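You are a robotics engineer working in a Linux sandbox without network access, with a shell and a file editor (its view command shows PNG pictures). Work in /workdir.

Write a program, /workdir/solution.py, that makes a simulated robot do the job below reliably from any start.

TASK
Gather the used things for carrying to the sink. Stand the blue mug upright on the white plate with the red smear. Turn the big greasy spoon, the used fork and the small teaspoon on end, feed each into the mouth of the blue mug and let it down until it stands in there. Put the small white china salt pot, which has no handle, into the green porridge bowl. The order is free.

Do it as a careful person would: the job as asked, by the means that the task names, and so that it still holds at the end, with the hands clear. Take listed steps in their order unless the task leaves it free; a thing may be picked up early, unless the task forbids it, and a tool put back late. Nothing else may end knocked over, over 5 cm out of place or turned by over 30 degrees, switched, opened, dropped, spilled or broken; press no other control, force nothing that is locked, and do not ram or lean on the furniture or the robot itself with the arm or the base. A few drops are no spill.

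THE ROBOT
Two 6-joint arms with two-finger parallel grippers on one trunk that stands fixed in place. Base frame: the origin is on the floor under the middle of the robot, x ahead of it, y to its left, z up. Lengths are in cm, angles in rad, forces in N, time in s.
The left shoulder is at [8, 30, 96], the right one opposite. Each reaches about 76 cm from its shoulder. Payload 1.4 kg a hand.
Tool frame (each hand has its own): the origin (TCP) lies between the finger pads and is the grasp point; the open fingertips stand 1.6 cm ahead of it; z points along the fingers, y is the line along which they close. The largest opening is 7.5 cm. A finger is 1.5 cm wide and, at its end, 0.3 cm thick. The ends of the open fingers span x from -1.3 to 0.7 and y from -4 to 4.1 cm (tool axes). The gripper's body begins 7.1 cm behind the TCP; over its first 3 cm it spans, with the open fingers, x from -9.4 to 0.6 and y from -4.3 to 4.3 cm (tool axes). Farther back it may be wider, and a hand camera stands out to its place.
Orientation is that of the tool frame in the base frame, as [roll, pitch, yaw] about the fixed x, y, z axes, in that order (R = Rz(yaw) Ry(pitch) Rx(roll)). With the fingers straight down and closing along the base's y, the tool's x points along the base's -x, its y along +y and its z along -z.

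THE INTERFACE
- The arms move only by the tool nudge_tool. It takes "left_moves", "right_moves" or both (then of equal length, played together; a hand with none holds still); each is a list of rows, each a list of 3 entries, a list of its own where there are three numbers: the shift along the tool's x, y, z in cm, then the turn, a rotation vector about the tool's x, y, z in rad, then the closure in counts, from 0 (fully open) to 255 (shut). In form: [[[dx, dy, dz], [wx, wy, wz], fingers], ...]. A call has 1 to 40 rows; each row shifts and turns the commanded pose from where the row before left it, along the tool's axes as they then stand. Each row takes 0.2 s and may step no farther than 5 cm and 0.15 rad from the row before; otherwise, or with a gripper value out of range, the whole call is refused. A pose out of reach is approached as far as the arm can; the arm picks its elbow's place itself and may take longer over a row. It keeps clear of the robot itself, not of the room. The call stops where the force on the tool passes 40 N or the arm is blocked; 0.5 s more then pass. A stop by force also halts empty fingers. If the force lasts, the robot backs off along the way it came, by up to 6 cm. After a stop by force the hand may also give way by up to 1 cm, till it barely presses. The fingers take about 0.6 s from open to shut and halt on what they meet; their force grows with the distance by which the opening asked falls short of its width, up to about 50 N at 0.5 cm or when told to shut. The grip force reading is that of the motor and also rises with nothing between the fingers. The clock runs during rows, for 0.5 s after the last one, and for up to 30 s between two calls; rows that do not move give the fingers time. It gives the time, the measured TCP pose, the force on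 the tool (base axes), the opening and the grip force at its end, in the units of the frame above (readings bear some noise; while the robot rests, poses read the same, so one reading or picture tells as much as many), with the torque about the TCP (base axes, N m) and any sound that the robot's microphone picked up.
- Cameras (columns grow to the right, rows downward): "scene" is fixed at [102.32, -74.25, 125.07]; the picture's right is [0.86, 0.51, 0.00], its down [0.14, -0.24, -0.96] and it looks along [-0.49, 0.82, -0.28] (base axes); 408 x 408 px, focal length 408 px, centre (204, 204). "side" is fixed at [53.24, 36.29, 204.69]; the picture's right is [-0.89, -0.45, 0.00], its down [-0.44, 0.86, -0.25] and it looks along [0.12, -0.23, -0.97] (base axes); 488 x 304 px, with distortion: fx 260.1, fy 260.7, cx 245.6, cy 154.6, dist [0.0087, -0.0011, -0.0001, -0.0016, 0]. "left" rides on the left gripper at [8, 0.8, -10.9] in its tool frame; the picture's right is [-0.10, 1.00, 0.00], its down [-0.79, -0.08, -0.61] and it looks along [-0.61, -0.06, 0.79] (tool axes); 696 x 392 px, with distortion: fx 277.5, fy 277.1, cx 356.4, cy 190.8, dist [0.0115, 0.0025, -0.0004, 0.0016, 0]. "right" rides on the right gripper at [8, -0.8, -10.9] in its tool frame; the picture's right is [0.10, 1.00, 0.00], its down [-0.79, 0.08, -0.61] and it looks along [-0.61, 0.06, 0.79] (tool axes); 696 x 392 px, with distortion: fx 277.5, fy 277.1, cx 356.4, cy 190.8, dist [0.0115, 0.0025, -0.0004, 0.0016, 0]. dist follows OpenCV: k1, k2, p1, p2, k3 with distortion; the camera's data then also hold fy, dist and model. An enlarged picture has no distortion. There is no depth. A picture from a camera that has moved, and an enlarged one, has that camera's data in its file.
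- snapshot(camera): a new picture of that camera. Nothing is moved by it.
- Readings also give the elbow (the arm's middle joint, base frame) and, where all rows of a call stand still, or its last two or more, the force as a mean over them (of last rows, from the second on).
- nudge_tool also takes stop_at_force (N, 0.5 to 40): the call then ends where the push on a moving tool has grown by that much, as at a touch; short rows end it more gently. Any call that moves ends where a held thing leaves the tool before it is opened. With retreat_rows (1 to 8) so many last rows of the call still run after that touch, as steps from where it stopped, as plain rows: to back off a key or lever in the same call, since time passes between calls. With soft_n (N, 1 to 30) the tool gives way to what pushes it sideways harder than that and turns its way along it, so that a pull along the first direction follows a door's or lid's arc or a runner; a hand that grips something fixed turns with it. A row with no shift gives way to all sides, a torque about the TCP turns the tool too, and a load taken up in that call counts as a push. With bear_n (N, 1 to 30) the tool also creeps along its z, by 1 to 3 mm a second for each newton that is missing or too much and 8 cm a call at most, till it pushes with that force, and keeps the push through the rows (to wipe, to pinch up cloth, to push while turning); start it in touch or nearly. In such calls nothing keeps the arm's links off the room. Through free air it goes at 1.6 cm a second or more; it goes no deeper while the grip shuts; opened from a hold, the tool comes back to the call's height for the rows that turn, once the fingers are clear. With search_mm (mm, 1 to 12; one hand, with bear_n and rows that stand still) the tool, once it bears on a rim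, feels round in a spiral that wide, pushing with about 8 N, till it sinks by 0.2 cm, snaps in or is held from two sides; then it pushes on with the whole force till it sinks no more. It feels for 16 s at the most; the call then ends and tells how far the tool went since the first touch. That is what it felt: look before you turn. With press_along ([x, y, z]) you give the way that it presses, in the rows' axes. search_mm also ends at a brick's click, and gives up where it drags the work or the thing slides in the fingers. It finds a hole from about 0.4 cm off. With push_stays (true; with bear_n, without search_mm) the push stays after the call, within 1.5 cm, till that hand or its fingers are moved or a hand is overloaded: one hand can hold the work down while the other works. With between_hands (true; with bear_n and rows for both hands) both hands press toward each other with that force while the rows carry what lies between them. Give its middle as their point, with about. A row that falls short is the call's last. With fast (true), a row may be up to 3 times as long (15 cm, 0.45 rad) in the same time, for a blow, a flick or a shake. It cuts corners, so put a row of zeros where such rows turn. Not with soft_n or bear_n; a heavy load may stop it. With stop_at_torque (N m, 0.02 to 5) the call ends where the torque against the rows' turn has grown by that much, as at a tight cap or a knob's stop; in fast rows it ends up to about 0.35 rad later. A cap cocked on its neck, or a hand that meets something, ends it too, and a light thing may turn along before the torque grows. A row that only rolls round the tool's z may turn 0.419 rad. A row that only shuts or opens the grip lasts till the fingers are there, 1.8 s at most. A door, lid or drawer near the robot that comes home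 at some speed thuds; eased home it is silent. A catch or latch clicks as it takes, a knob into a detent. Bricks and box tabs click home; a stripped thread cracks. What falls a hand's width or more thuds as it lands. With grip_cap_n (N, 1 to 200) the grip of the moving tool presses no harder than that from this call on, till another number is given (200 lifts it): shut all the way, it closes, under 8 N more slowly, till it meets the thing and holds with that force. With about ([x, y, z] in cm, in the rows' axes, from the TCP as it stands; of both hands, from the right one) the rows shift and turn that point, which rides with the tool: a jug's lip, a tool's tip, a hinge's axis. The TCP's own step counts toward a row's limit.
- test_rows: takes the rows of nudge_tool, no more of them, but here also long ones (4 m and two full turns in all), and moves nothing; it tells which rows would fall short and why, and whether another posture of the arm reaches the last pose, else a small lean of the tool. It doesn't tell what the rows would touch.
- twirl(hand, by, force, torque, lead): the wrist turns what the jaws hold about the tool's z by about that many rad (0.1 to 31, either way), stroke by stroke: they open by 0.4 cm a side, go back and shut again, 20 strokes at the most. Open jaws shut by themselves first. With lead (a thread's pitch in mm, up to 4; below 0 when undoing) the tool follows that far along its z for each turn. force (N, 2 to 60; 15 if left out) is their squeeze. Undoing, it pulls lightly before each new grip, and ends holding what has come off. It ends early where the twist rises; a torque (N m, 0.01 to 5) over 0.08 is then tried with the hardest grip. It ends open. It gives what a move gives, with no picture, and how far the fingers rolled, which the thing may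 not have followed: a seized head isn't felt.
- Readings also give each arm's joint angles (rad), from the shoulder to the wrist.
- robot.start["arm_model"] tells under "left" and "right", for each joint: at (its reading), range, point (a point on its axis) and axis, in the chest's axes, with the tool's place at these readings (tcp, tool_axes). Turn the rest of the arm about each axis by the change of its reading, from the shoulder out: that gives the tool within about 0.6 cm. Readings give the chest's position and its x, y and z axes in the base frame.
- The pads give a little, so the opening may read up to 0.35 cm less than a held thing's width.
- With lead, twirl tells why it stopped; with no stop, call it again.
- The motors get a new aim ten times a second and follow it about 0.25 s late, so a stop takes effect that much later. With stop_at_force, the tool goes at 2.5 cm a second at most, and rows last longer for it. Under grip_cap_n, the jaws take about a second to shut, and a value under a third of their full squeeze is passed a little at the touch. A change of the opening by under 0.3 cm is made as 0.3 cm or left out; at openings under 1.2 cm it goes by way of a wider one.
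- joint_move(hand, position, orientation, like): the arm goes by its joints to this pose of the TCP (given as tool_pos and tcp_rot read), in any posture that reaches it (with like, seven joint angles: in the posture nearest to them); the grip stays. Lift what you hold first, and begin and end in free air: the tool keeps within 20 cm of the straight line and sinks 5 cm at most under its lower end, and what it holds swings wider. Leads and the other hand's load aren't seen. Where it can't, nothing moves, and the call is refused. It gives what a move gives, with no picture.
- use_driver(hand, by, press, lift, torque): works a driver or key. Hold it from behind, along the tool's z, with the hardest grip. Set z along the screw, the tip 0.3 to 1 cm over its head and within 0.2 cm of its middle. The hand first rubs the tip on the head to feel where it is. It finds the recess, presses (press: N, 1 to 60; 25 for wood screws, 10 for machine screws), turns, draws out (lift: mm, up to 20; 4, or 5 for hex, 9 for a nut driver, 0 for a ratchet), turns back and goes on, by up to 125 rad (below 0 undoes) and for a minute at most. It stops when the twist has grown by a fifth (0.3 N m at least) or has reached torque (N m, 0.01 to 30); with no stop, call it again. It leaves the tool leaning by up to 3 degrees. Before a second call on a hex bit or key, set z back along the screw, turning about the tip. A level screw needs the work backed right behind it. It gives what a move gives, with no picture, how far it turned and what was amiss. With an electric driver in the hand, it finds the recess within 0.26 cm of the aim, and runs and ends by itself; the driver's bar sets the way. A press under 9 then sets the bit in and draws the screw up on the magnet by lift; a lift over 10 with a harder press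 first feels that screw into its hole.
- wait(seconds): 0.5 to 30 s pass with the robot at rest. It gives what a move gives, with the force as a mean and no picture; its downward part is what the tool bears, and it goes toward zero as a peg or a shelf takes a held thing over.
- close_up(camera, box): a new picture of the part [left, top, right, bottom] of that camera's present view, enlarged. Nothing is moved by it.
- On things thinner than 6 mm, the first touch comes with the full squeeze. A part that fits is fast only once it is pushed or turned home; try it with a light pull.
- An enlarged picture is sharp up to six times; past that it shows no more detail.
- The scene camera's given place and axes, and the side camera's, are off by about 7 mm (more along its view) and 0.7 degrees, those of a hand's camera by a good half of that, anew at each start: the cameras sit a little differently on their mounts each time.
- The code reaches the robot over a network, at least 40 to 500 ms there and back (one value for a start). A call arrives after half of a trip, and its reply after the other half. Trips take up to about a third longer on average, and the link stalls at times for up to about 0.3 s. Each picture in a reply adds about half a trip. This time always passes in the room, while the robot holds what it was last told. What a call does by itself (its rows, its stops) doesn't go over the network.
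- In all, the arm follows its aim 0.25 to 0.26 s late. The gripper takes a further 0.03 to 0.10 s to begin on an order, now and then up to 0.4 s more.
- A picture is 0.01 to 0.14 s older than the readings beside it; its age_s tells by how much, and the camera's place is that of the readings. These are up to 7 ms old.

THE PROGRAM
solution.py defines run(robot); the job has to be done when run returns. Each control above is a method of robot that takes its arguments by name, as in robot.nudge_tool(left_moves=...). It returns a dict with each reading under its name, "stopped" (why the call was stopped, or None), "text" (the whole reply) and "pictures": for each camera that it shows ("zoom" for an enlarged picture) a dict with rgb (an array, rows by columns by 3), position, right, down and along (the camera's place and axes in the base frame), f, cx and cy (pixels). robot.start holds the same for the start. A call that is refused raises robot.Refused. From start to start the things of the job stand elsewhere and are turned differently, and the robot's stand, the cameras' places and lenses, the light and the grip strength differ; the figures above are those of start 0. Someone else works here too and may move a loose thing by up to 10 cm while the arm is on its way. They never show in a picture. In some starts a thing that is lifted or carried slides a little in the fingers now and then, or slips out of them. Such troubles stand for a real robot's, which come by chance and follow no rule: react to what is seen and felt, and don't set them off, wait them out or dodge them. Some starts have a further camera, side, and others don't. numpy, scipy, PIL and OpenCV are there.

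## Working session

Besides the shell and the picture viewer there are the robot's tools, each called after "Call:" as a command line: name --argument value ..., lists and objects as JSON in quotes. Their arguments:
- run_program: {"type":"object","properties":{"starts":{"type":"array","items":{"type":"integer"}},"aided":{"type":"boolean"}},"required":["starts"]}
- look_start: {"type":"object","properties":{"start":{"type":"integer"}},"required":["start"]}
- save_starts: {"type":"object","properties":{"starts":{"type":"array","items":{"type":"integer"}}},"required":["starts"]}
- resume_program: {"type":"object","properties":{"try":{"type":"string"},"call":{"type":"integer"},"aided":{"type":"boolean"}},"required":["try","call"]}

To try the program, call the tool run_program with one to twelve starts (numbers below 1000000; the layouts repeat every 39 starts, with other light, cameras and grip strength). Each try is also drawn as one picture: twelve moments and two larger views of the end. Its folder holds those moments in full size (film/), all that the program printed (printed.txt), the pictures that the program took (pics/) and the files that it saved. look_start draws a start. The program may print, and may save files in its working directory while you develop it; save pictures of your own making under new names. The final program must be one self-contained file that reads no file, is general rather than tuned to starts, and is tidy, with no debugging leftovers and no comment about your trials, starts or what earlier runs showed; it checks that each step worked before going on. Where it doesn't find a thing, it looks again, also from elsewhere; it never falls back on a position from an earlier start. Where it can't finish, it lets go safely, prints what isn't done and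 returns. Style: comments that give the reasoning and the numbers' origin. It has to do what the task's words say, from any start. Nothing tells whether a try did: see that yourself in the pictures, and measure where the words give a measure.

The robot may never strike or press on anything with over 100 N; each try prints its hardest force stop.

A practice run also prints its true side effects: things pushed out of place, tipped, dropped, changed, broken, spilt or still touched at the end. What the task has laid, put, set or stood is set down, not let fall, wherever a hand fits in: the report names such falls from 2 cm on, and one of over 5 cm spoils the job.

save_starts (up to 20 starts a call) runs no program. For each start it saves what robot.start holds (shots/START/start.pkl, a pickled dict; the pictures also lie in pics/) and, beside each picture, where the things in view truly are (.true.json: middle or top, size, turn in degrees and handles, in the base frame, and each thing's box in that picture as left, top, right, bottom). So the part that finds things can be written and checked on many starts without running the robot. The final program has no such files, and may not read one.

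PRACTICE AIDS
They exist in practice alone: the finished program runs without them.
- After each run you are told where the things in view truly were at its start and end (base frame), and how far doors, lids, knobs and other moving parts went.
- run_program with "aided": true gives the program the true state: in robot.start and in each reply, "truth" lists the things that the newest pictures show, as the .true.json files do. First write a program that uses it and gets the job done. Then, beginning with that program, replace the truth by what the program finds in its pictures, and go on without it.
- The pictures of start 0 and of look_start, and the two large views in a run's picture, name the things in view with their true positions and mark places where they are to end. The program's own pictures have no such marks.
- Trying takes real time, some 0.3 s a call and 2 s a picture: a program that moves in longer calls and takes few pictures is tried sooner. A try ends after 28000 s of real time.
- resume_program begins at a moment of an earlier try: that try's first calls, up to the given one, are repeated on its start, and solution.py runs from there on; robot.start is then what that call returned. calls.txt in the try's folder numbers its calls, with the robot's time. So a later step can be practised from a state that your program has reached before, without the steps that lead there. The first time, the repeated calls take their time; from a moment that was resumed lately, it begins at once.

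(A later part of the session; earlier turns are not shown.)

```bash
cd /workdir; sed -n 1,420p solution.py
```

```text
"""Gathers the used things: mug onto the plate, cutlery into the mug, salt pot into the bowl.

Lengths are in cm, angles in rad, forces in N. The sizes of the hand and of the things were
measured in enlarged pictures.
"""
import cv2
import numpy as np
from scipy import fft, ndimage
from scipy.optimize import least_squares
from scipy.sparse.csgraph import dijkstra
from scipy.spatial import ConvexHull
from scipy.spatial.distance import cdist
from scipy.spatial.transform import Rotation

COUNTER = 90.0  # Height of the worktop. Touch, not this figure, ends each way down.
UP = np.array([0.0, 0.0, 1.0])
RANDOM = np.random.default_rng(1)


class Setback(Exception):
    """A step did not work out; looking again and trying anew may cure it."""


# --------------------------------------------------------------------------------------------
# Geometry. Poses and points may carry leading axes, so that many are handled at once.
# --------------------------------------------------------------------------------------------

def rot(axis, angle):
    """Rotation matrices about the x (0), y (1) or z (2) axis."""
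    angle = np.asarray(angle, float)
    j, k = (axis + 1) % 3, (axis + 2) % 3
    R = np.zeros(angle.shape + (3, 3))
    R[..., axis, axis] = 1
    R[..., j, j] = R[..., k, k] = np.cos(angle)
    R[..., k, j], R[..., j, k] = np.sin(angle), -np.sin(angle)
    return R


def vec(*parts):
    return np.stack(np.broadcast_arrays(*parts), -1).astype(float)


def norm(v):
    return np.sqrt((v * v).sum(-1))


def bearing(v):
    return np.arctan2(v[..., 1], v[..., 0])


def wrap(angle):
    return (angle + np.pi) % (2 * np.pi) - np.pi


def span(share, low, high):
    return low + share * (high - low)


def circle(radius, z=0.0, count=36):
    angle = np.linspace(0, 2 * np.pi, count + 1)
    return vec(radius * np.cos(angle), radius * np.sin(angle), z)


def grid(*axes):
    """All combinations of the given values, one array for each axis."""
    return [a.ravel() for a in np.meshgrid(*axes, indexing="ij")]


def subdivide(line, step):
    """Evenly spaced points along a polyline."""
    line = np.asarray(line, float)
    run = np.r_[0, np.cumsum(norm(np.diff(line, axis=0)))]
    at = np.linspace(0, run[-1], int(run[-1] / step) + 2)
    return vec(*[np.interp(at, run, column) for column in line.T])


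def segments(*lines):
    """The pieces of some polylines, as pairs of points."""
    return np.concatenate([np.stack([line[:-1], line[1:]], 1) for line in lines])


class Pose:
    def __init__(self, p=(0, 0, 0), R=np.eye(3)):
        p, R = np.asarray(p, float), np.asarray(R, float)
        shape = np.broadcast_shapes(p.shape[:-1], R.shape[:-2])
        self.p, self.R = np.broadcast_to(p, shape + (3,)), np.broadcast_to(R, shape + (3, 3))

    @staticmethod
    def of(v):
        """From a shift and a rotation vector."""
        return Pose(v[..., :3], Rotation.from_rotvec(v[..., 3:]).as_matrix())

    def __mul__(self, other):
        return Pose(self.p + (self.R @ other.p[..., None])[..., 0], self.R @ other.R)

    def __call__(self, points):
        return points @ np.swapaxes(self.R, -1, -2) + self.p[..., None, :]

    def __getitem__(self, index):
        return Pose(self.p[index], self.R[index])

    def inv(self):
        back = np.swapaxes(self.R, -1, -2)
        return Pose(-(back @ self.p[..., None])[..., 0], back)

    def shifted(self, by):
        return Pose(self.p + by, self.R)

    def turn(self):
        return Rotation.from_matrix(np.array(self.R)).as_rotvec()

    def towards(self, goal, share):
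        """Poses on the straight way to another one."""
        share = np.asarray(share)[..., None]
        turn = Rotation.from_rotvec(share * (self.inv() * goal).turn()).as_matrix()
        return Pose(self.p + share * (goal.p - self.p), self.R @ turn)

    @property
    def yaw(self):
        return bearing(self.R[..., 0])

    @property
    def tilt(self):
        return np.arccos(np.clip(self.R[..., 2, 2], -1, 1))

    @property
    def toppled(self):
        return self.tilt > 0.8


def standing(xy, z=COUNTER, yaw=0.0):
    xy = np.asarray(xy)
    return Pose(vec(xy[..., 0], xy[..., 1], z), rot(2, yaw))


def pointing(yaw, tilt):
    """Tool axes with level jaws, the fingers raised from straight down toward a bearing."""
    return rot(2, yaw) @ rot(1, np.pi - np.asarray(tilt))


def placed(R, point, at):
    """The poses with the given axes that bring a point of a body to some places."""
    return Pose(at - (R @ np.asarray(point, float)[..., None])[..., 0], R)


def carry_balls(pose, balls):
    """Balls are rows of x, y, z, radius. They stand in for bodies in tests of clearance."""
    centres = pose(balls[:, :3])
    radii = np.broadcast_to(balls[:, 3:], centres.shape[:-1] + (1,))
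    return np.concatenate([centres, radii], -1)


def ball_distance(points, balls):
    flat = points.reshape(-1, 3)
    batches = np.array_split(flat, len(flat) // 1000 + 1)  # All at once would take too much memory.
    nearest = [(cdist(batch, balls[:, :3]) - balls[:, 3]).min(1) for batch in batches]
    return np.concatenate(nearest).reshape(points.shape[:-1])


# --------------------------------------------------------------------------------------------
# The arms
# --------------------------------------------------------------------------------------------

# Link sizes and joint ranges are those of robot.start["arm_model"], without its idle joint.
SHOULDER_OUT, UPPER_ARM, FOREARM, WRIST, FOREARM_BEND = 2.0, 26.4, 25.23, 7.4, 0.24
WRIST_TO_TCP = np.array([4.4, 0.0, 16.63])
JOINT_LOW = np.array([-2.58, -1.535, 0.035, -1.535, 0.035, -2.059])
JOINT_HIGH = np.array([3.01, 2.059, 3.054, 1.535, 3.106, 2.059])
# Friction leaves each joint up to half a degree behind its command. About half of that is
# added in the direction of travel; all of it would make small corrections overshoot.
FRICTION_LAG = np.radians([0.08, 0.3, 0.22, 0.25, 0.2, 0.15])
FULL_GAP = 7.5

# One finger (y counts from its pad) and the rest of the hand, as balls in the tool frame.
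FINGER_TIP = np.array([[0.2, 0.15, 1.35, 0.3], [-0.8, 0.15, 1.35, 0.3], [0.2, 0.4, -0.3, 0.5],
                       [-1.9, 0.4, -0.3, 0.5], [0.2, 0.8, -2.2, 0.8], [-3.0, 0.7, -2.2, 0.8]])
FINGER_ROOT = np.array([[x, 1.3, -5.0, 1.4] for x in (-0.1, -3.0, -5.9, -8.7)])
HAND_BODY = np.array([[x, y, -7.9, 1.7] for x in (-0.9, -4.4, -8.2) for y in (-3.0, 0.0, 3.0)]
                     + [[-4.4, 0, z, 3.3] for z in (-11, -15, -19)]
                     + [[x, 0, -12.0, 0.9] for x in (1.5, 4.0, 6.0)]
                     + [[8.9, y, -11.8, 1.6] for y in (-1.0, 1.0)])
TIP_COUNT, LINK_COUNT = 2 * len(FINGER_TIP), 10


def hand_balls(gap):
    """The hand at an opening; the first TIP_COUNT balls are the ends of the fingers."""
    return np.vstack([(part + [0, gap / 2, 0, 0]) * [1, side, 1, 1]
                      for part in (FINGER_TIP, FINGER_ROOT) for side in (1, -1)] + [HAND_BODY])


def picture_pose(picture):
    axes = np.stack([picture["right"], picture["down"], picture["along"]], 1)
    return Pose(picture["position"], Rotation.from_matrix(axes).as_matrix())


class Link:
    """The robot's controls, and its latest readings."""

    def __init__(self, robot):
        self.robot, self.readings = robot, robot.start

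    def call(self, control, **arguments):
        try:
            reply = getattr(self.robot, control)(**arguments)
        except self.robot.Refused as refusal:
            raise Setback(f"{control} was refused: {refusal}")
        if "t" in reply:
            self.readings = reply
        return reply


class Arm:
    """Kinematics and motion of one arm.

    "Read" poses are those that the motors report. The hand is truly up to several degrees off
    them, mostly by constant amounts; fk and ik allow for that once `error` has been fitted.
    """

    # Expected size of the errors: joint zeros, then shift and turn of the hand and of the base.
    ERROR_SIZE = np.r_[np.radians([0.4, 0.8, 1, 2.2, 1.8, 1.8]), 0.12, 0.1, 0.2, np.radians([0.5] * 3),
                       0.7, 0.4, 0.4, np.radians([0.5, 1, 0.1])]

    def __init__(self, link, name):
        self.link, self.name = link, name
        start = link.readings
        model = start["arm_model"][name]
        self.sign = np.sign(model["axis"][0][2])  # The two arms mirror each other.
        self.base = np.add(start["chest position"], model["point"][0][:2] + model["point"][1][2:])
        self.given_mount = self.read_pose.inv() * picture_pose(start["pictures"][name])
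        self.mount = self.given_mount
        self.set_error(np.zeros(18))
        self.heading = np.zeros(6)  # The way each joint last moved.
        self.closure = 0
        self.load = self.hold = self.grasp = None  # The thing in the jaws, how, and its pose there.
        self.taken_from = None  # The pose that the load had before.
        self.overview = View(self, start["pictures"][name])

    def set_error(self, error):
        self.error, self.twist = error, Pose.of(error[6:12])
        self.stand = Pose(self.base) * Pose.of(error[12:]) * Pose(-self.base)

    def reading(self, what):
        return self.link.readings[f"{self.name}_{what}"]

    @property
    def read_pose(self):
        turn = Rotation.from_euler("xyz", self.reading("tcp_rot"))
        return Pose(self.reading("tool_pos"), turn.as_matrix())

    @property
    def joints(self):
        return self.read_ik(self.read_pose)[0]

    @property
    def pose(self):
        return self.fk(self.joints)

    @property
    def gap(self):
        return self.reading("finger_gap")

    def chain(self, q):
        """Shoulder, elbow, the wrist's pitch joint and its centre, and the axes before the roll."""
        yaw = self.sign * q[..., 0]
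        out = vec(np.cos(yaw), np.sin(yaw), 0)
        pitch = q[..., 1:4].sum(-1)
        points = [self.base + SHOULDER_OUT * out]
        for length, angle in ((UPPER_ARM, q[..., 1]),
                              (FOREARM, q[..., 1] + q[..., 2] - FOREARM_BEND), (WRIST, pitch)):
            angle = np.asarray(angle)[..., None]
            points.append(points[-1] + length * (np.sin(angle) * out + np.cos(angle) * UP))
        return points, rot(2, yaw) @ rot(1, pitch) @ rot(0, self.sign * (q[..., 4] - np.pi / 2))

    def read_fk(self, q):
        points, R = self.chain(q)
        R = R @ rot(2, self.sign * q[..., 5])
        return Pose(points[-1] + R @ WRIST_TO_TCP, R)

    def read_ik(self, pose, offset=0.0):
        """Joint angles, and their least distance from a limit (below 0: out of reach)."""
        wrist = pose.p - pose.R @ WRIST_TO_TCP - self.base
        yaw = bearing(wrist)
        R = rot(2, -yaw) @ pose.R
        pitch = wrap(np.arctan2(R[..., 0, 2], R[..., 2, 2]) - 2) + 2
        out = norm(wrist[..., :2]) - SHOULDER_OUT - WRIST * np.sin(pitch)
        up = wrist[..., 2] - WRIST * np.cos(pitch)
        cosine = (out ** 2 + up ** 2 - UPPER_ARM ** 2 - FOREARM ** 2) / (2 * UPPER_ARM * FOREARM)
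        bend = np.arccos(np.clip(cosine, -1, 1))
        shoulder = np.arctan2(out, up) - np.arctan2(FOREARM * np.sin(bend),
                                                    UPPER_ARM + FOREARM * np.cos(bend))
        elbow = bend + FOREARM_BEND
        q = vec(self.sign * yaw, shoulder, elbow, pitch - shoulder - elbow,
                np.pi / 2 - self.sign * np.arcsin(np.clip(R[..., 1, 2], -1, 1)),
                self.sign * np.arctan2(R[..., 1, 0], R[..., 1, 1])) - offset
        # At full stretch the arm wanders, so its last 0.4 cm are left alone; 1 cm counts like 0.06 rad.
        return q, np.minimum(np.minimum(q - JOINT_LOW, JOINT_HIGH - q).min(-1), 0.75 * (0.97 - cosine))

    def fk(self, q):
        return self.stand * self.read_fk(q + self.error[:6]) * self.twist

    def ik(self, pose):
        return self.read_ik(self.stand.inv() * pose * self.twist.inv(), self.error[:6])

    def ik_leaning(self, poses):
        """Like ik, for a row of poses. If one is just out of reach, the tool leans as little as it must."""
        leans, plane = np.linspace(-0.2, 0.2, 41), rot(2, bearing(poses.p - self.base))[:, None]
        turns = plane @ rot(1, leans) @ plane.swapaxes(-1, -2)
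        q, margin = self.ik(Pose(poses.p[:, None], turns @ poses.R[:, None]))
        best = np.arange(len(q)), (np.minimum(margin, 0.02) - 0.1 * np.abs(leans)).argmax(1)
        return q[best], margin[best]

    def camera_pose(self, given):
        return self.fk(self.read_ik(given * self.given_mount.inv())[0]) * self.mount

    def preview(self):
        """A view with the camera's present place, to work out what it would show."""
        self.overview.given = self.read_pose * self.given_mount
        self.overview.locate()
        return self.overview

    def balls(self, q, gap):
        """The hand, then LINK_COUNT balls for wrist and forearm, the last three for the upper arm."""
        (shoulder, elbow, pitch, centre), R = self.chain(q + self.error[:6])
        # The forearm is cranked: it leaves the elbow's housing 6 cm off the joint's axis.
        crank = elbow - 6 * (rot(2, self.sign * q[..., 0]) @ rot(1, q[..., 1] + q[..., 2]))[..., 0]
        links = [centre - 6.5 * R[..., 0], pitch, elbow]
        links += [crank + share * (pitch - crank) for share in (0.1, 0.33, 0.56, 0.78)]
        links += [shoulder + share * (elbow - shoulder) for share in (0.25, 0.5, 0.75)]
        links = self.stand(np.stack(links, -2))
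        links = np.concatenate([links, np.full(links.shape[:-1] + (1,), 4.5)], -1)
        return np.concatenate([carry_balls(self.fk(q), hand_balls(gap)), links], -2)

    def send(self, rows, **options):
        reply = self.link.call("nudge_tool", **{f"{self.name}_moves": rows}, **options)
        if reply["stopped"]:
            self.heading = np.zeros(6)
            raise Setback(f"the {self.name} arm was stopped: {reply['stopped']}")

    def follow(self, path, speed=3.5, **options):
        """Goes along a path of joint angles, at `speed` cm a row, easing in and out."""
        path = subdivide(np.vstack([self.joints, path]), 0.01)
        poses = self.read_fk(path)
        steps = poses[:-1].inv() * poses[1:]
        # A turn counts by a lever of 26 cm: 3.5 cm a row then keep it under the 0.15 rad allowed.
        effort = np.r_[0, np.cumsum(np.maximum(norm(steps.p), 26 * norm(steps.turn())))] / speed
        calls = int(effort[-1] / 35) + 1
        for call in range(calls):
            count = int(np.ceil(effort[-1] / calls))
            count += 2 if count > 2 else 0
            pace = np.minimum(np.minimum(np.arange(count), np.arange(count)[::-1]) + 1, 3)
            at = effort[-1] * (call + np.cumsum(pace) / max(pace.sum(), 1)) / calls
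            last = self.joints
            commands = [last + FRICTION_LAG * self.heading]
            for q in vec(*[np.interp(at, effort, column) for column in path.T]):
                self.heading = np.clip(self.heading + (q - last) / 0.0015, -1, 1)
                commands.append(q + FRICTION_LAG * self.heading)
                last = q
            poses = self.read_fk(np.array(commands + commands[-1:]))
            steps = poses[:-1].inv() * poses[1:]
            turns = steps.turn()
            turns *= np.minimum(1, 0.149 / np.maximum(norm(turns), 1e-9))[:, None]
            self.send([[p.tolist(), w.tolist(), self.closure] for p, w in zip(steps.p, turns)],
                      **options)

    def glide(self, goal, speed=1.5, **options):
        """Moves the tool along a straight line."""
        q, margin = self.ik_leaning(self.pose.towards(goal, np.linspace(0.05, 1, 20)))
        if margin.min() < -0.04:
            raise Setback(f"the {self.name} arm cannot reach along its way")
        self.follow(q, speed, **options)

    def settle(self, goal, within=0.2):
        """Corrects what friction and sag leave, till the readings show the hand at its goal."""
        q = self.ik_leaning(goal[None])[0][0]
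        for _ in range(7):
            off = self.pose.inv() * self.fk(q)
            if norm(off.p) < within and norm(off.turn()) < 0.1 * within:
                break
            # A joint that is nearly there is left alone, or it would only jump to the other side.
            self.follow(np.where(np.abs(q - self.joints) > 0.0015, q, self.joints), 1.0)

    def move(self, goal, within=0.2):
        self.glide(goal, 1.0)
        self.settle(goal, within)

    def still(self, gap):
        self.closure = int(np.clip(round(255 * (1 - gap / FULL_GAP)), 0, 255))
        return [[0, 0, 0], [0, 0, 0], self.closure]

    def open_to(self, gap):
        self.send([self.still(gap), self.still(gap)])

    def grips(self):
        return self.hold.widths[0] < self.gap < self.hold.widths[1]

    def let_go(self):
        """Opens the jaws, and backs out the way they came."""
        hold = self.hold
        self.open_to(hold.opening)
        self.hold = None
        self.glide(self.pose.shifted(hold.way_out(self.pose, self.pose * self.grasp)), 1.0)

    def touch_down(self, force, distance, then=()):
        """Sinks till it bears on something some way below, then moves the jaws to the given gaps."""
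        rows = [[[0, 0, 0], [0, 0, 0], self.closure]] * int(4 + distance / 0.3)  # 1.6 cm/s in free air.
        self.send(rows + [self.still(gap) for gap in then], bear_n=force,
                  press_along=(-UP @ self.pose.R).tolist())
        self.heading = np.zeros(6)


class FixedCamera:
    ERROR_SIZE = np.r_[0.5, 0.5, 0.9, np.radians([0.5] * 3)]  # As given for their mounts.

    def __init__(self, name, picture):
        self.name, self.error = name, np.zeros(6)
        self.overview = View(self, picture)

    def set_error(self, error):
        self.error = error
```

```bash
cd /workdir; sed -n 420,860p solution.py
```

```text
    def camera_pose(self, given):
        return given * Pose.of(self.error)

    def preview(self):
        self.overview.locate()
        return self.overview


# --------------------------------------------------------------------------------------------
# Pictures, and fitting outlines to them
# --------------------------------------------------------------------------------------------

def blur(image, sigma):
    return cv2.GaussianBlur(image, (0, 0), sigma)


def sample(image, uv):
    """Image values at any points; zero outside."""
    flat = np.asarray(uv, np.float32).reshape(-1, 2)
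    table = np.pad(flat, ((0, 256 - len(flat) % 256), (0, 0))).reshape(-1, 256, 2)
    values = cv2.remap(image, table, None, cv2.INTER_LINEAR).reshape((-1,) + image.shape[2:])
    return values[:len(flat)].reshape(uv.shape[:-1] + image.shape[2:])


def slopes(image):
    return cv2.Sobel(image, -1, 1, 0, scale=0.125), cv2.Sobel(image, -1, 0, 1, scale=0.125)


def edge_field(image):
    """Sharp edges as strength (0 to 1) times cos and sin of twice their direction.

    Steel mirrors whatever is around it, so only its outline is dependable. The stone's
    speckles and its glare are soft: their slope survives a blur, and is taken off. What is
    left of them points every way and so averages to nothing along an outline.
    """
    image = 16 * np.sqrt(image.astype(np.float32))  # Evens out contrast in light and shade.
    gx, gy = slopes(blur(image, 0.6))
    field = np.dstack([(gy * gy - gx * gx).mean(2), -2 * (gx * gy).mean(2)])
    fine = np.sqrt(norm(field)) + 1e-3
    gx, gy = slopes(blur(image, 2.0))
    sharp = np.maximum(fine - 1.2 * np.sqrt((gx * gx + gy * gy).mean(2)), 0)
    grain = 1.5 + 2 * np.percentile(sharp[::3, ::3], 70)
    return field * (sharp ** 2 / (sharp ** 2 + grain ** 2) / fine ** 2)[..., None]


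def tint(rgb, name):
    """Whether colours are of a kind. The limits are wide, as each camera has its own cast."""
    r, g, b = np.moveaxis(rgb.astype(np.float32), -1, 0)
    top, low = np.maximum(np.maximum(r, g), b), np.minimum(np.minimum(r, g), b)
    if name == "blue":
        return (b > 1.8 * r + 10) & (b > 1.25 * g)
    if name == "green":
        return (g > 1.45 * r + 6) & (g > 1.08 * b)
    if name == "yellow":
        return (np.minimum(r, g) > 1.5 * b + 15) & (g > 0.75 * r)
    if name == "red":
        return (r > 1.08 * g) & (r > 1.05 * b) & (g > 50)
    if name == "vivid":
        return (top > 80) & (top > 1.6 * low)
    return (top > 85) & (top < 1.55 * low)  # White china, in light or shade.


class View:
    """A picture, undistorted, and how deep one can see at each pixel before the robot is in the way."""

    def __init__(self, source, picture):
        self.source, self.given, self.rgb = source, picture_pose(picture), picture["rgb"]
        self.focal = np.array([picture["f"], picture.get("fy", picture["f"])])
        self.centre = np.array([picture["cx"], picture["cy"]]) - 0.5
        self.depth = np.full(self.rgb.shape[:2], 1000, np.float32)
        if "dist" in picture:
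            lens = np.r_[np.c_[np.diag(self.focal), self.centre], [[0, 0, 1]]]
            self.rgb, self.depth = (cv2.undistort(image, lens, np.array(picture["dist"], float))
                                    for image in (self.rgb, self.depth))
        self.depth = cv2.erode(self.depth, np.ones((7, 7)), borderValue=0)
        self.vessels = {}  # Where china stood when the picture was taken; it hides things too.
        self.fields = {}
        self.doubt = 0.5  # How far the view may be off sideways, as the working hand has it.
        self.locate()

    @property
    def free(self):
        return (self.depth > 500).astype(np.uint8)

    def locate(self):
        self.pose = self.source.camera_pose(self.given)

    def project(self, points):
        local = (points - self.pose.p) @ self.pose.R
        uv = local[..., :2] / np.maximum(local[..., 2:], 0.5) * self.focal + self.centre
        return np.where(local[..., 2:] > 0.5, uv, -1e4)

    def rays(self, uv):
        flat = (uv - self.centre) / self.focal
        return vec(flat[..., 0], flat[..., 1], 1)

    def on_level(self, uv, z):
        rays = self.rays(uv) @ self.pose.R.T
        return self.pose.p + rays * (z - self.pose.p[2]) / np.minimum(rays[..., 2:], -1e-3)

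    def scale(self, point):
        """Pixels to the centimetre at a point."""
        return self.focal[0] / np.maximum((point - self.pose.p) @ self.pose.R[:, 2], 0.5)

    def may_show(self, points, radius):
        half = np.array(self.rgb.shape[1::-1]) / 2
        return (np.abs(self.project(points) - half) - half).max(-1) < 2 * radius * self.scale(points)

    def sees(self, points):
        depth = (points - self.pose.p) @ self.pose.R[:, 2]
        return sample(self.depth, self.project(points)) > np.maximum(depth, 1)

    def shows(self, thing, points):
        """Like `sees`, but minds the walls of vessels other than the thing itself."""
        way = self.pose.p - points
        shares = np.minimum(np.arange(0, 45, 0.7) / norm(way)[:, None], 1)
        rays = points[:, None] + way[:, None] * shares[..., None]
        seen = self.sees(points)
        for vessel, pose in self.vessels.items():
            if vessel is not thing:
                seen &= ~vessel.crossed_by(pose.inv()(rays))
        return seen

    def hide_hull(self, points, pad):
        uv = np.clip(self.project(points), -1e4, 1e4)
        if uv.min() > -1e4:
            hull = cv2.convexHull(uv.round().astype(np.int32))
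            cv2.fillConvexPoly(self.depth, hull, 0)
            cv2.polylines(self.depth, [hull], True, 0, 2 * pad)

    def hide_balls(self, balls):
        drawn, scales = np.full_like(self.depth, 1000), self.scale(balls[:, :3])
        for k in np.argsort(scales):
            uv, size = self.project(balls[k, :3]), scales[k] * (1.1 * balls[k, 3] + 0.45)
            if np.abs(uv).max() < 3000 and size < 400:
                cv2.circle(drawn, uv.round().astype(int).tolist(), int(size), self.focal[0] / scales[k], -1)
        self.depth = np.minimum(self.depth, drawn)

    def field(self, level):
        """The edge field, widened about twofold at each level for a wider capture."""
        if level not in self.fields:
            if level == 0:
                self.fields[0] = edge_field(self.rgb) * (self.depth > 0)[..., None]
            else:
                self.fields[level] = blur(self.field(0), 0.7 * 2 ** level) * 1.7 ** level
        return self.fields[level]

    def support(self, outline, poses, reach=0.0):
        """How well each piece of an outline lies on an edge, for each of the poses."""
        ends = self.project(poses(outline.reshape(-1, 3))).astype(np.float32)
        first, second = ends[..., 0::2, :], ends[..., 1::2, :]
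        dx, dy = np.moveaxis(second - first, -1, 0)
        pixels = reach * self.scale(poses.p.reshape(-1, 3)[0])
        field = sample(self.field(int(np.clip(np.log2(pixels + 1e-3), 0, 4))), (first + second) / 2)
        return (field[..., 0] * (dx * dx - dy * dy) + field[..., 1] * 2 * dx * dy) / (
            dx * dx + dy * dy + 1e-6)


def fit_outline(shape, pose, views, spread, frame=None, finest=0.05):
    """Moves a shape till its outline lies on the views' edges. Gives the pose and its score.

    `spread` says how far to search: three shifts and three turns in `frame`, which is the
    shape's own if not given. Each round tries a cloud of poses on edges that are widened to
    match, then halves the cloud. Where the views leave a choice, the smaller move wins.
    """
    spread, frame = np.asarray(spread, float), frame or pose
    lever = np.r_[1, 1, 1, [shape.size + norm(pose.p - frame.p)] * 3]
    count = min(50 * 2 ** np.count_nonzero(spread), 1000)
    move, reach = np.zeros(6), (spread * lever).max()
    while True:
        moves = move + RANDOM.uniform(-1, 1, (count, 6)) * np.minimum(spread, reach / lever)
        moves[0] = move
        poses = frame * Pose.of(moves) * (frame.inv() * pose)
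        scores = score_outline(shape, poses, views, reach / 4)
        best = (scores - 0.015 * norm(moves / (spread + 1e-9)) ** 2).argmax()
        move, reach = moves[best], 0.55 * reach
        if reach < finest:
            return poses[best], score_outline(shape, poses[[best]], views, finest / 2)[0]


def sightings(shape, pose, views):
    """For each view that shows a shape: the pieces of outline in sight, and their weight.

    Views with more detail count for more, and so do near ones, as their errors matter less.
    """
    for view in views:
        scale = view.scale(pose.p)
        if view.may_show(pose.p, shape.size):
            outline = shape.outline(pose.inv()(view.pose.p[None])[0])
            seen = view.shows(shape, pose(outline.mean(1)))
            if seen.mean() > 0.15:
                nearness = 80 / (40 + norm(view.pose.p - pose.p))
                yield view, outline[seen], min(scale / 10, 1.5) ** 2 * nearness * seen.mean()


def weighted(scores, weights):
    """A mean in which too little in sight counts against."""
    return sum(score * weight for score, weight in zip(scores, weights)) / max(sum(weights), 0.4)


def score_outline(shape, poses, views, reach=0.0):
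    """Mean support over all that the views show of a shape near the first of the poses."""
    seen = list(sightings(shape, poses[0], views))
    return np.zeros(len(poses.p)) + weighted(
        [view.support(outline, poses, reach).mean(-1) for view, outline, _ in seen], [s[2] for s in seen])


def best_supports(shape, pose, views):
    """Outline, support and weight by view. Each may be off by the 0.35 cm that calibration leaves."""
    steps = np.linspace(-0.35, 0.35, 15)
    nudges = vec(*grid(steps, steps), 0)
    for view, outline, weight in sightings(shape, pose, views):
        support = view.support(outline, pose.shifted(nudges @ view.pose.R.T))
        yield outline, support[support.mean(-1).argmax()], weight


def presence(shape, pose, views):
    """How clearly the views show a shape at a pose."""
    seen = list(best_supports(shape, pose, views))
    return weighted([support.mean() for _, support, _ in seen], [weight for _, _, weight in seen])


def track(shape, pose, views, spread, frame=None):
    """Fits a shape to a few views, and shifts these till they agree about it.

    Calibration can leave a view 1 cm off. A fit to such views would be blurred, or would turn
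    the shape to please them all. So each view has its own say on where the shape is, across its
    line of sight, and they are weighed by how clear and how trusted they are.
    """
    pose = fit_outline(shape, pose, views, spread, frame, finest=0.3)[0]
    for width in (1.2, 0.4):
        steps = np.linspace(-width, width, 31)
        nudges, says = vec(*grid(steps, steps), 0), []
        for view, outline, weight in sightings(shape, pose, views):
            shifts = nudges @ view.pose.R.T
            scores = view.support(outline, pose.shifted(shifts), width / 15).mean(-1)
            scores = scores - 0.06 * norm(nudges) ** 2
            across = np.eye(3) - np.outer(view.pose.R[:, 2], view.pose.R[:, 2])
            trust = min(weight, 1) * (scores.max() / view.doubt) ** 2
            says.append((view, across, shifts[scores.argmax()], trust))
        mean = np.linalg.solve(0.1 * np.eye(3) + sum(trust * across for _, across, _, trust in says),
                               np.zeros(3) + sum(trust * shift for _, _, shift, trust in says))
        for view, across, shift, _ in says:
            view.pose = view.pose.shifted(across @ mean - shift)
        pose = fit_outline(shape, pose.shifted(mean), views, width / 2 * np.array(spread), frame)[0]
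    return pose, presence(shape, pose, views)


# --------------------------------------------------------------------------------------------
# Calibration on the stone's speckles
# --------------------------------------------------------------------------------------------

MAP_SCALE = 4  # Cells to the centimetre; a speckle is about 1 cm wide.
MAP_CORNER = np.array([-5.0, -110.0])  # The map holds all that the arms can reach.
MAP = np.dstack([np.mgrid[0:100 * MAP_SCALE, 0:220 * MAP_SCALE].transpose(1, 2, 0) / MAP_SCALE
                 + MAP_CORNER, np.full((100 * MAP_SCALE, 220 * MAP_SCALE), COUNTER)])


def map_cell(points):
    """Column and row in the map."""
    return (points[..., 1::-1] - MAP_CORNER[::-1]) * MAP_SCALE


class Sheet:
    """Views from one place, laid flat on the worktop's plane and reduced to speckle contrast."""

    def __init__(self, views):
        self.view, self.pose = views[0], views[0].pose
        grey, self.valid = np.zeros(MAP.shape[:2], np.float32), np.zeros(MAP.shape[:2], bool)
        away = norm(MAP - self.pose.p)
        for view in views:
            uv = view.project(MAP)
            # Speckles need about 2.5 px/cm along the direction in which they are foreshortened.
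            good = view.sees(MAP) & (
                view.scale(MAP) * (self.pose.p[2] - COUNTER) > 2.5 * away)
            flat = sample(blur(np.sqrt(view.rgb.mean(2, dtype=np.float32)), 1.0), uv)
            grey[good], self.valid = flat[good], self.valid | good
        inside = self.valid.astype(np.float32)
        band = blur(grey, 0.8) / (blur(inside, 0.8) + 1e-3) - blur(grey, 4) / (blur(inside, 4) + 1e-3)
        band *= inside
        self.contrast = band / np.sqrt(blur(band * band, 6) + 0.02)


def match_sheets(a, b, reach):
    """Spots of the stone that both sheets show, as rays of their cameras; None if too few."""
    half, reach = 9, int(reach * MAP_SCALE)  # Patches of 4.5 cm hold a dozen speckles.
    both = cv2.erode((a.valid & b.valid).astype(np.uint8), np.ones((2 * half + 1,) * 2))
    edge = half + reach
    cells = np.argwhere(both[edge:-edge:7, edge:-edge:7]) * 7 + edge
    found = []
    for i, j in cells[RANDOM.permutation(len(cells))[:350]]:
        fit = cv2.matchTemplate(b.contrast[i - edge:i + edge + 1, j - edge:j + edge + 1],
                                a.contrast[i - half:i + half + 1, j - half:j + half + 1],
                                cv2.TM_CCOEFF_NORMED)
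        k, m = np.unravel_index(fit.argmax(), fit.shape)
        if fit[k, m] > 0.6 and 0 < min(k, m) and max(k, m) < 2 * reach:
            around = np.array([fit[k - 1:k + 2, m], fit[k, m - 1:m + 2]])
            curve = around @ [-1, 2, -1]
            if curve.min() > 0.03:  # A straight edge fits anywhere along itself.
                peak = [k - reach, m - reach] + (around[:, 2] - around[:, 0]) / (2 * curve)
                found.append([MAP[i, j, :2], MAP[i, j, :2] + peak / MAP_SCALE])
    if len(found) < 20:
        return None
    found = np.array(found)
    agree = cv2.findHomography(found[:, 0], found[:, 1], cv2.RANSAC, 0.25)[1]
    if agree is None or agree.sum() < max(20, 0.25 * len(found)):
        return None
    found = standing(found[agree[:, 0] > 0][:40]).p
    return [(sheet.view, sheet.pose.inv()(found[:, side])) for side, sheet in enumerate((a, b))]


def calibrate(groups):
    """Fits the errors of arms and cameras so that all views agree about the stone.

    Each group holds the views from one place. The first round has to catch errors of several
    degrees; the later ones match more exactly, on sheets that are by then nearly aligned.
    Gives the matched spots, which are sure to be bare worktop.
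    """
    sources = list({group[0].source.name: group[0].source for group in groups}.values())
    sizes = np.concatenate([source.ERROR_SIZE for source in sources])
    cuts = np.cumsum([len(source.ERROR_SIZE) for source in sources])[:-1]

    def spots(errors):
        for source, error in zip(sources, np.split(errors * sizes, cuts)):
            source.set_error(error)
        for group in groups:
            group[0].locate()
        sides = []
        for side in zip(*matches):
            eyes = np.concatenate([np.broadcast_to(v.pose.p, rays.shape) for v, rays in side])
            ways = np.concatenate([rays @ v.pose.R.T for v, rays in side])
            sides.append(eyes + ways * (COUNTER - eyes[:, 2:]) / ways[:, 2:])
        return sides

    def misfit(errors):
        # The model is good to some 0.1 cm, and spots of one pair of views err together,
        # hence the larger unit. The root softens wrong matches.
        first, second = spots(errors)
        off = (first - second)[:, :2] / 0.35
        return np.r_[(off / (1 + norm(off)[:, None] ** 2) ** 0.25).ravel(), errors]

    errors = np.concatenate([source.error for source in sources]) / sizes
    for reach in (6.0, 3.0, 1.0):
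        sheets = [Sheet(group) for group in groups]
        coarse = np.array([sheet.valid[::8, ::8].ravel() for sheet in sheets], np.float32)
        overlap = coarse @ coarse.T - np.diag(coarse.sum(1))
        pairs = {(max(i, j), min(i, j)) for i, row in enumerate(overlap)
                 for j in np.argsort(-row)[:5] if row[j] > 40}
        matches = [match_sheets(sheets[i], sheets[j], reach) for i, j in sorted(pairs)]
        matches = [match for match in matches if match]
        if len(matches) < 3:
            raise Setback("the cameras cannot be matched on the worktop")
        errors = least_squares(misfit, errors, max_nfev=12).x
        stone = spots(errors)
        for group in groups:
            for view in group:
                view.locate()
    return stone[0][norm(stone[0] - stone[1]) < 0.3]


# --------------------------------------------------------------------------------------------
# The things, and finding them
# --------------------------------------------------------------------------------------------

class Vessel:
    """A round piece of china. Its origin is under its middle; a handle points along x.

    `side_tilt` is how far it leans when it lies on its side, given for those that are carried.
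    """

    def __init__(self, name, profile, wall, floor, colour, handle=False, side_tilt=0.0):
        self.name, self.profile, self.colour = name, np.array(profile, float), colour
        self.wall, self.floor, self.side_tilt = wall, floor, side_tilt
        self.radius, self.size = self.profile[:, 0].max(), self.profile.max()
        self.lip, self.height = self.profile[-1]
        self.hull = np.vstack([circle(r, z, 16) for r, z in profile])
        self.skin = np.vstack([circle(r, z, 48) for r, z in profile])
        self.bar = np.zeros((0, 3))
        if handle:
            self.bar = subdivide([[4.5, 0, 8.1], [5.9, 0, 7.7], [7.0, 0, 6.2], [7.2, 0, 4.8],
                                  [6.8, 0, 3.2], [5.7, 0, 2.0], [4.5, 0, 1.6]], 1.0)
        rings = np.vstack([circle(r - 0.8, max(z, 0.8), 12)[1:] for r, z in profile[::2]]
                          + [circle(self.lip - 0.8, self.height - 0.8, 12)[1:], self.bar])
        self.balls = np.c_[rings, np.full(len(rings), 0.8)]
        # Distances from the china, tabled by radius and height in steps of 0.1 cm.
        shell = subdivide([[0, floor], [np.interp(floor, *self.profile.T[::-1]), floor]], 0.05)
        shell = np.vstack([shell, subdivide(profile, 0.05), subdivide(self.profile - [wall, 0], 0.05)])
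        table = np.ones((200, 300), bool)
        table[(shell[:, 1] * 10).round().astype(int) + 50, (shell[:, 0] * 10).round().astype(int)] = False
        self.table = ndimage.distance_transform_edt(table) / 10

    def distance(self, points):
        rows = (points[..., 2] * 10 + 50.5).astype(int)
        columns = (norm(points[..., :2]) * 10 + 0.5).astype(int)
        distance = self.table[np.clip(rows, 0, 199), np.minimum(columns, 299)]
        if len(self.bar):
            distance = np.minimum(distance, ball_distance(points, self.balls[-len(self.bar):]))
        return distance

    def level_frame(self, pose):
        """Level axes at its middle. If it lies, x points to its mouth."""
        axis = pose.R[..., 2]
        return Pose(pose.p + self.height / 2 * axis, rot(2, bearing(axis)))

    def crossed_by(self, lines):
        """Whether lines of closely spaced points pass through the wall."""
        z = lines[..., 2]
        inside = norm(lines[..., :2]) < np.interp(z, *self.profile.T[::-1])
        return ((inside[:, 1:] != inside[:, :-1]) & (z[:, 1:] < self.height) & (z[:, 1:] > 0)).any(1)

    def outline(self, eye):
        """Silhouette and rim as seen from a point. All of the china is convex."""
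        lip = circle(self.lip, self.height - 0.1)
        if not self.wall:  # A plate's foot is hidden in its shadow.
            return segments(lip)
        towards, eye = rot(2, bearing(eye)), vec(norm(eye[:2]), 0, eye[2])
        rays = (self.skin - eye) @ rot(1, np.arctan2(-eye[0], self.height / 2 - eye[2]))
        flat = (100 * rays[:, :2] / rays[:, 2:]).astype(np.float32)
        corners = cv2.convexHull(flat, returnPoints=False)[:, 0]
        lines = [subdivide(self.skin[np.r_[corners, corners[0]]], 0.6)]
        if eye[2] > self.height + 0.1 * eye[0]:  # Seen from above, the near lip stands out too.
            inner = circle(self.lip - self.wall, self.height - 0.05)
            lines += [inner[:9], inner[28:]] + [lip[:8], lip[29:]] * (self.colour != "white")
        return segments(*lines) @ towards.T

    def colour_marks(self):
        """Rings of points, the way they face (outward, upward), a colour, and if it is wanted."""
        around = (circle(self.radius + 1.5, 0, 8), (0.6, 0.8), self.colour, False)
        if not self.wall:
            return [(circle(0.85 * self.lip, self.height - 0.3, 8), (0, 1), "white", True),
                    (circle(1.8, self.floor, 4), (0, 1), "red", True), around]
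        marks = [(circle(self.lip - self.wall - 0.1, self.height - 0.7, 8), (-0.95, 0.3), "white", True)]
        for z in (0.4 * self.height, 0.75 * self.height):
            low, r, high = np.interp([z - 0.5, z, z + 0.5], *self.profile.T[::-1])
            marks.append((circle(r, z, 8), (1, low - high), self.colour, True))
        return marks + [around]


class Cutlery:
    """A spoon or fork lying on its back. Its origin is under its middle, its head along x."""
```

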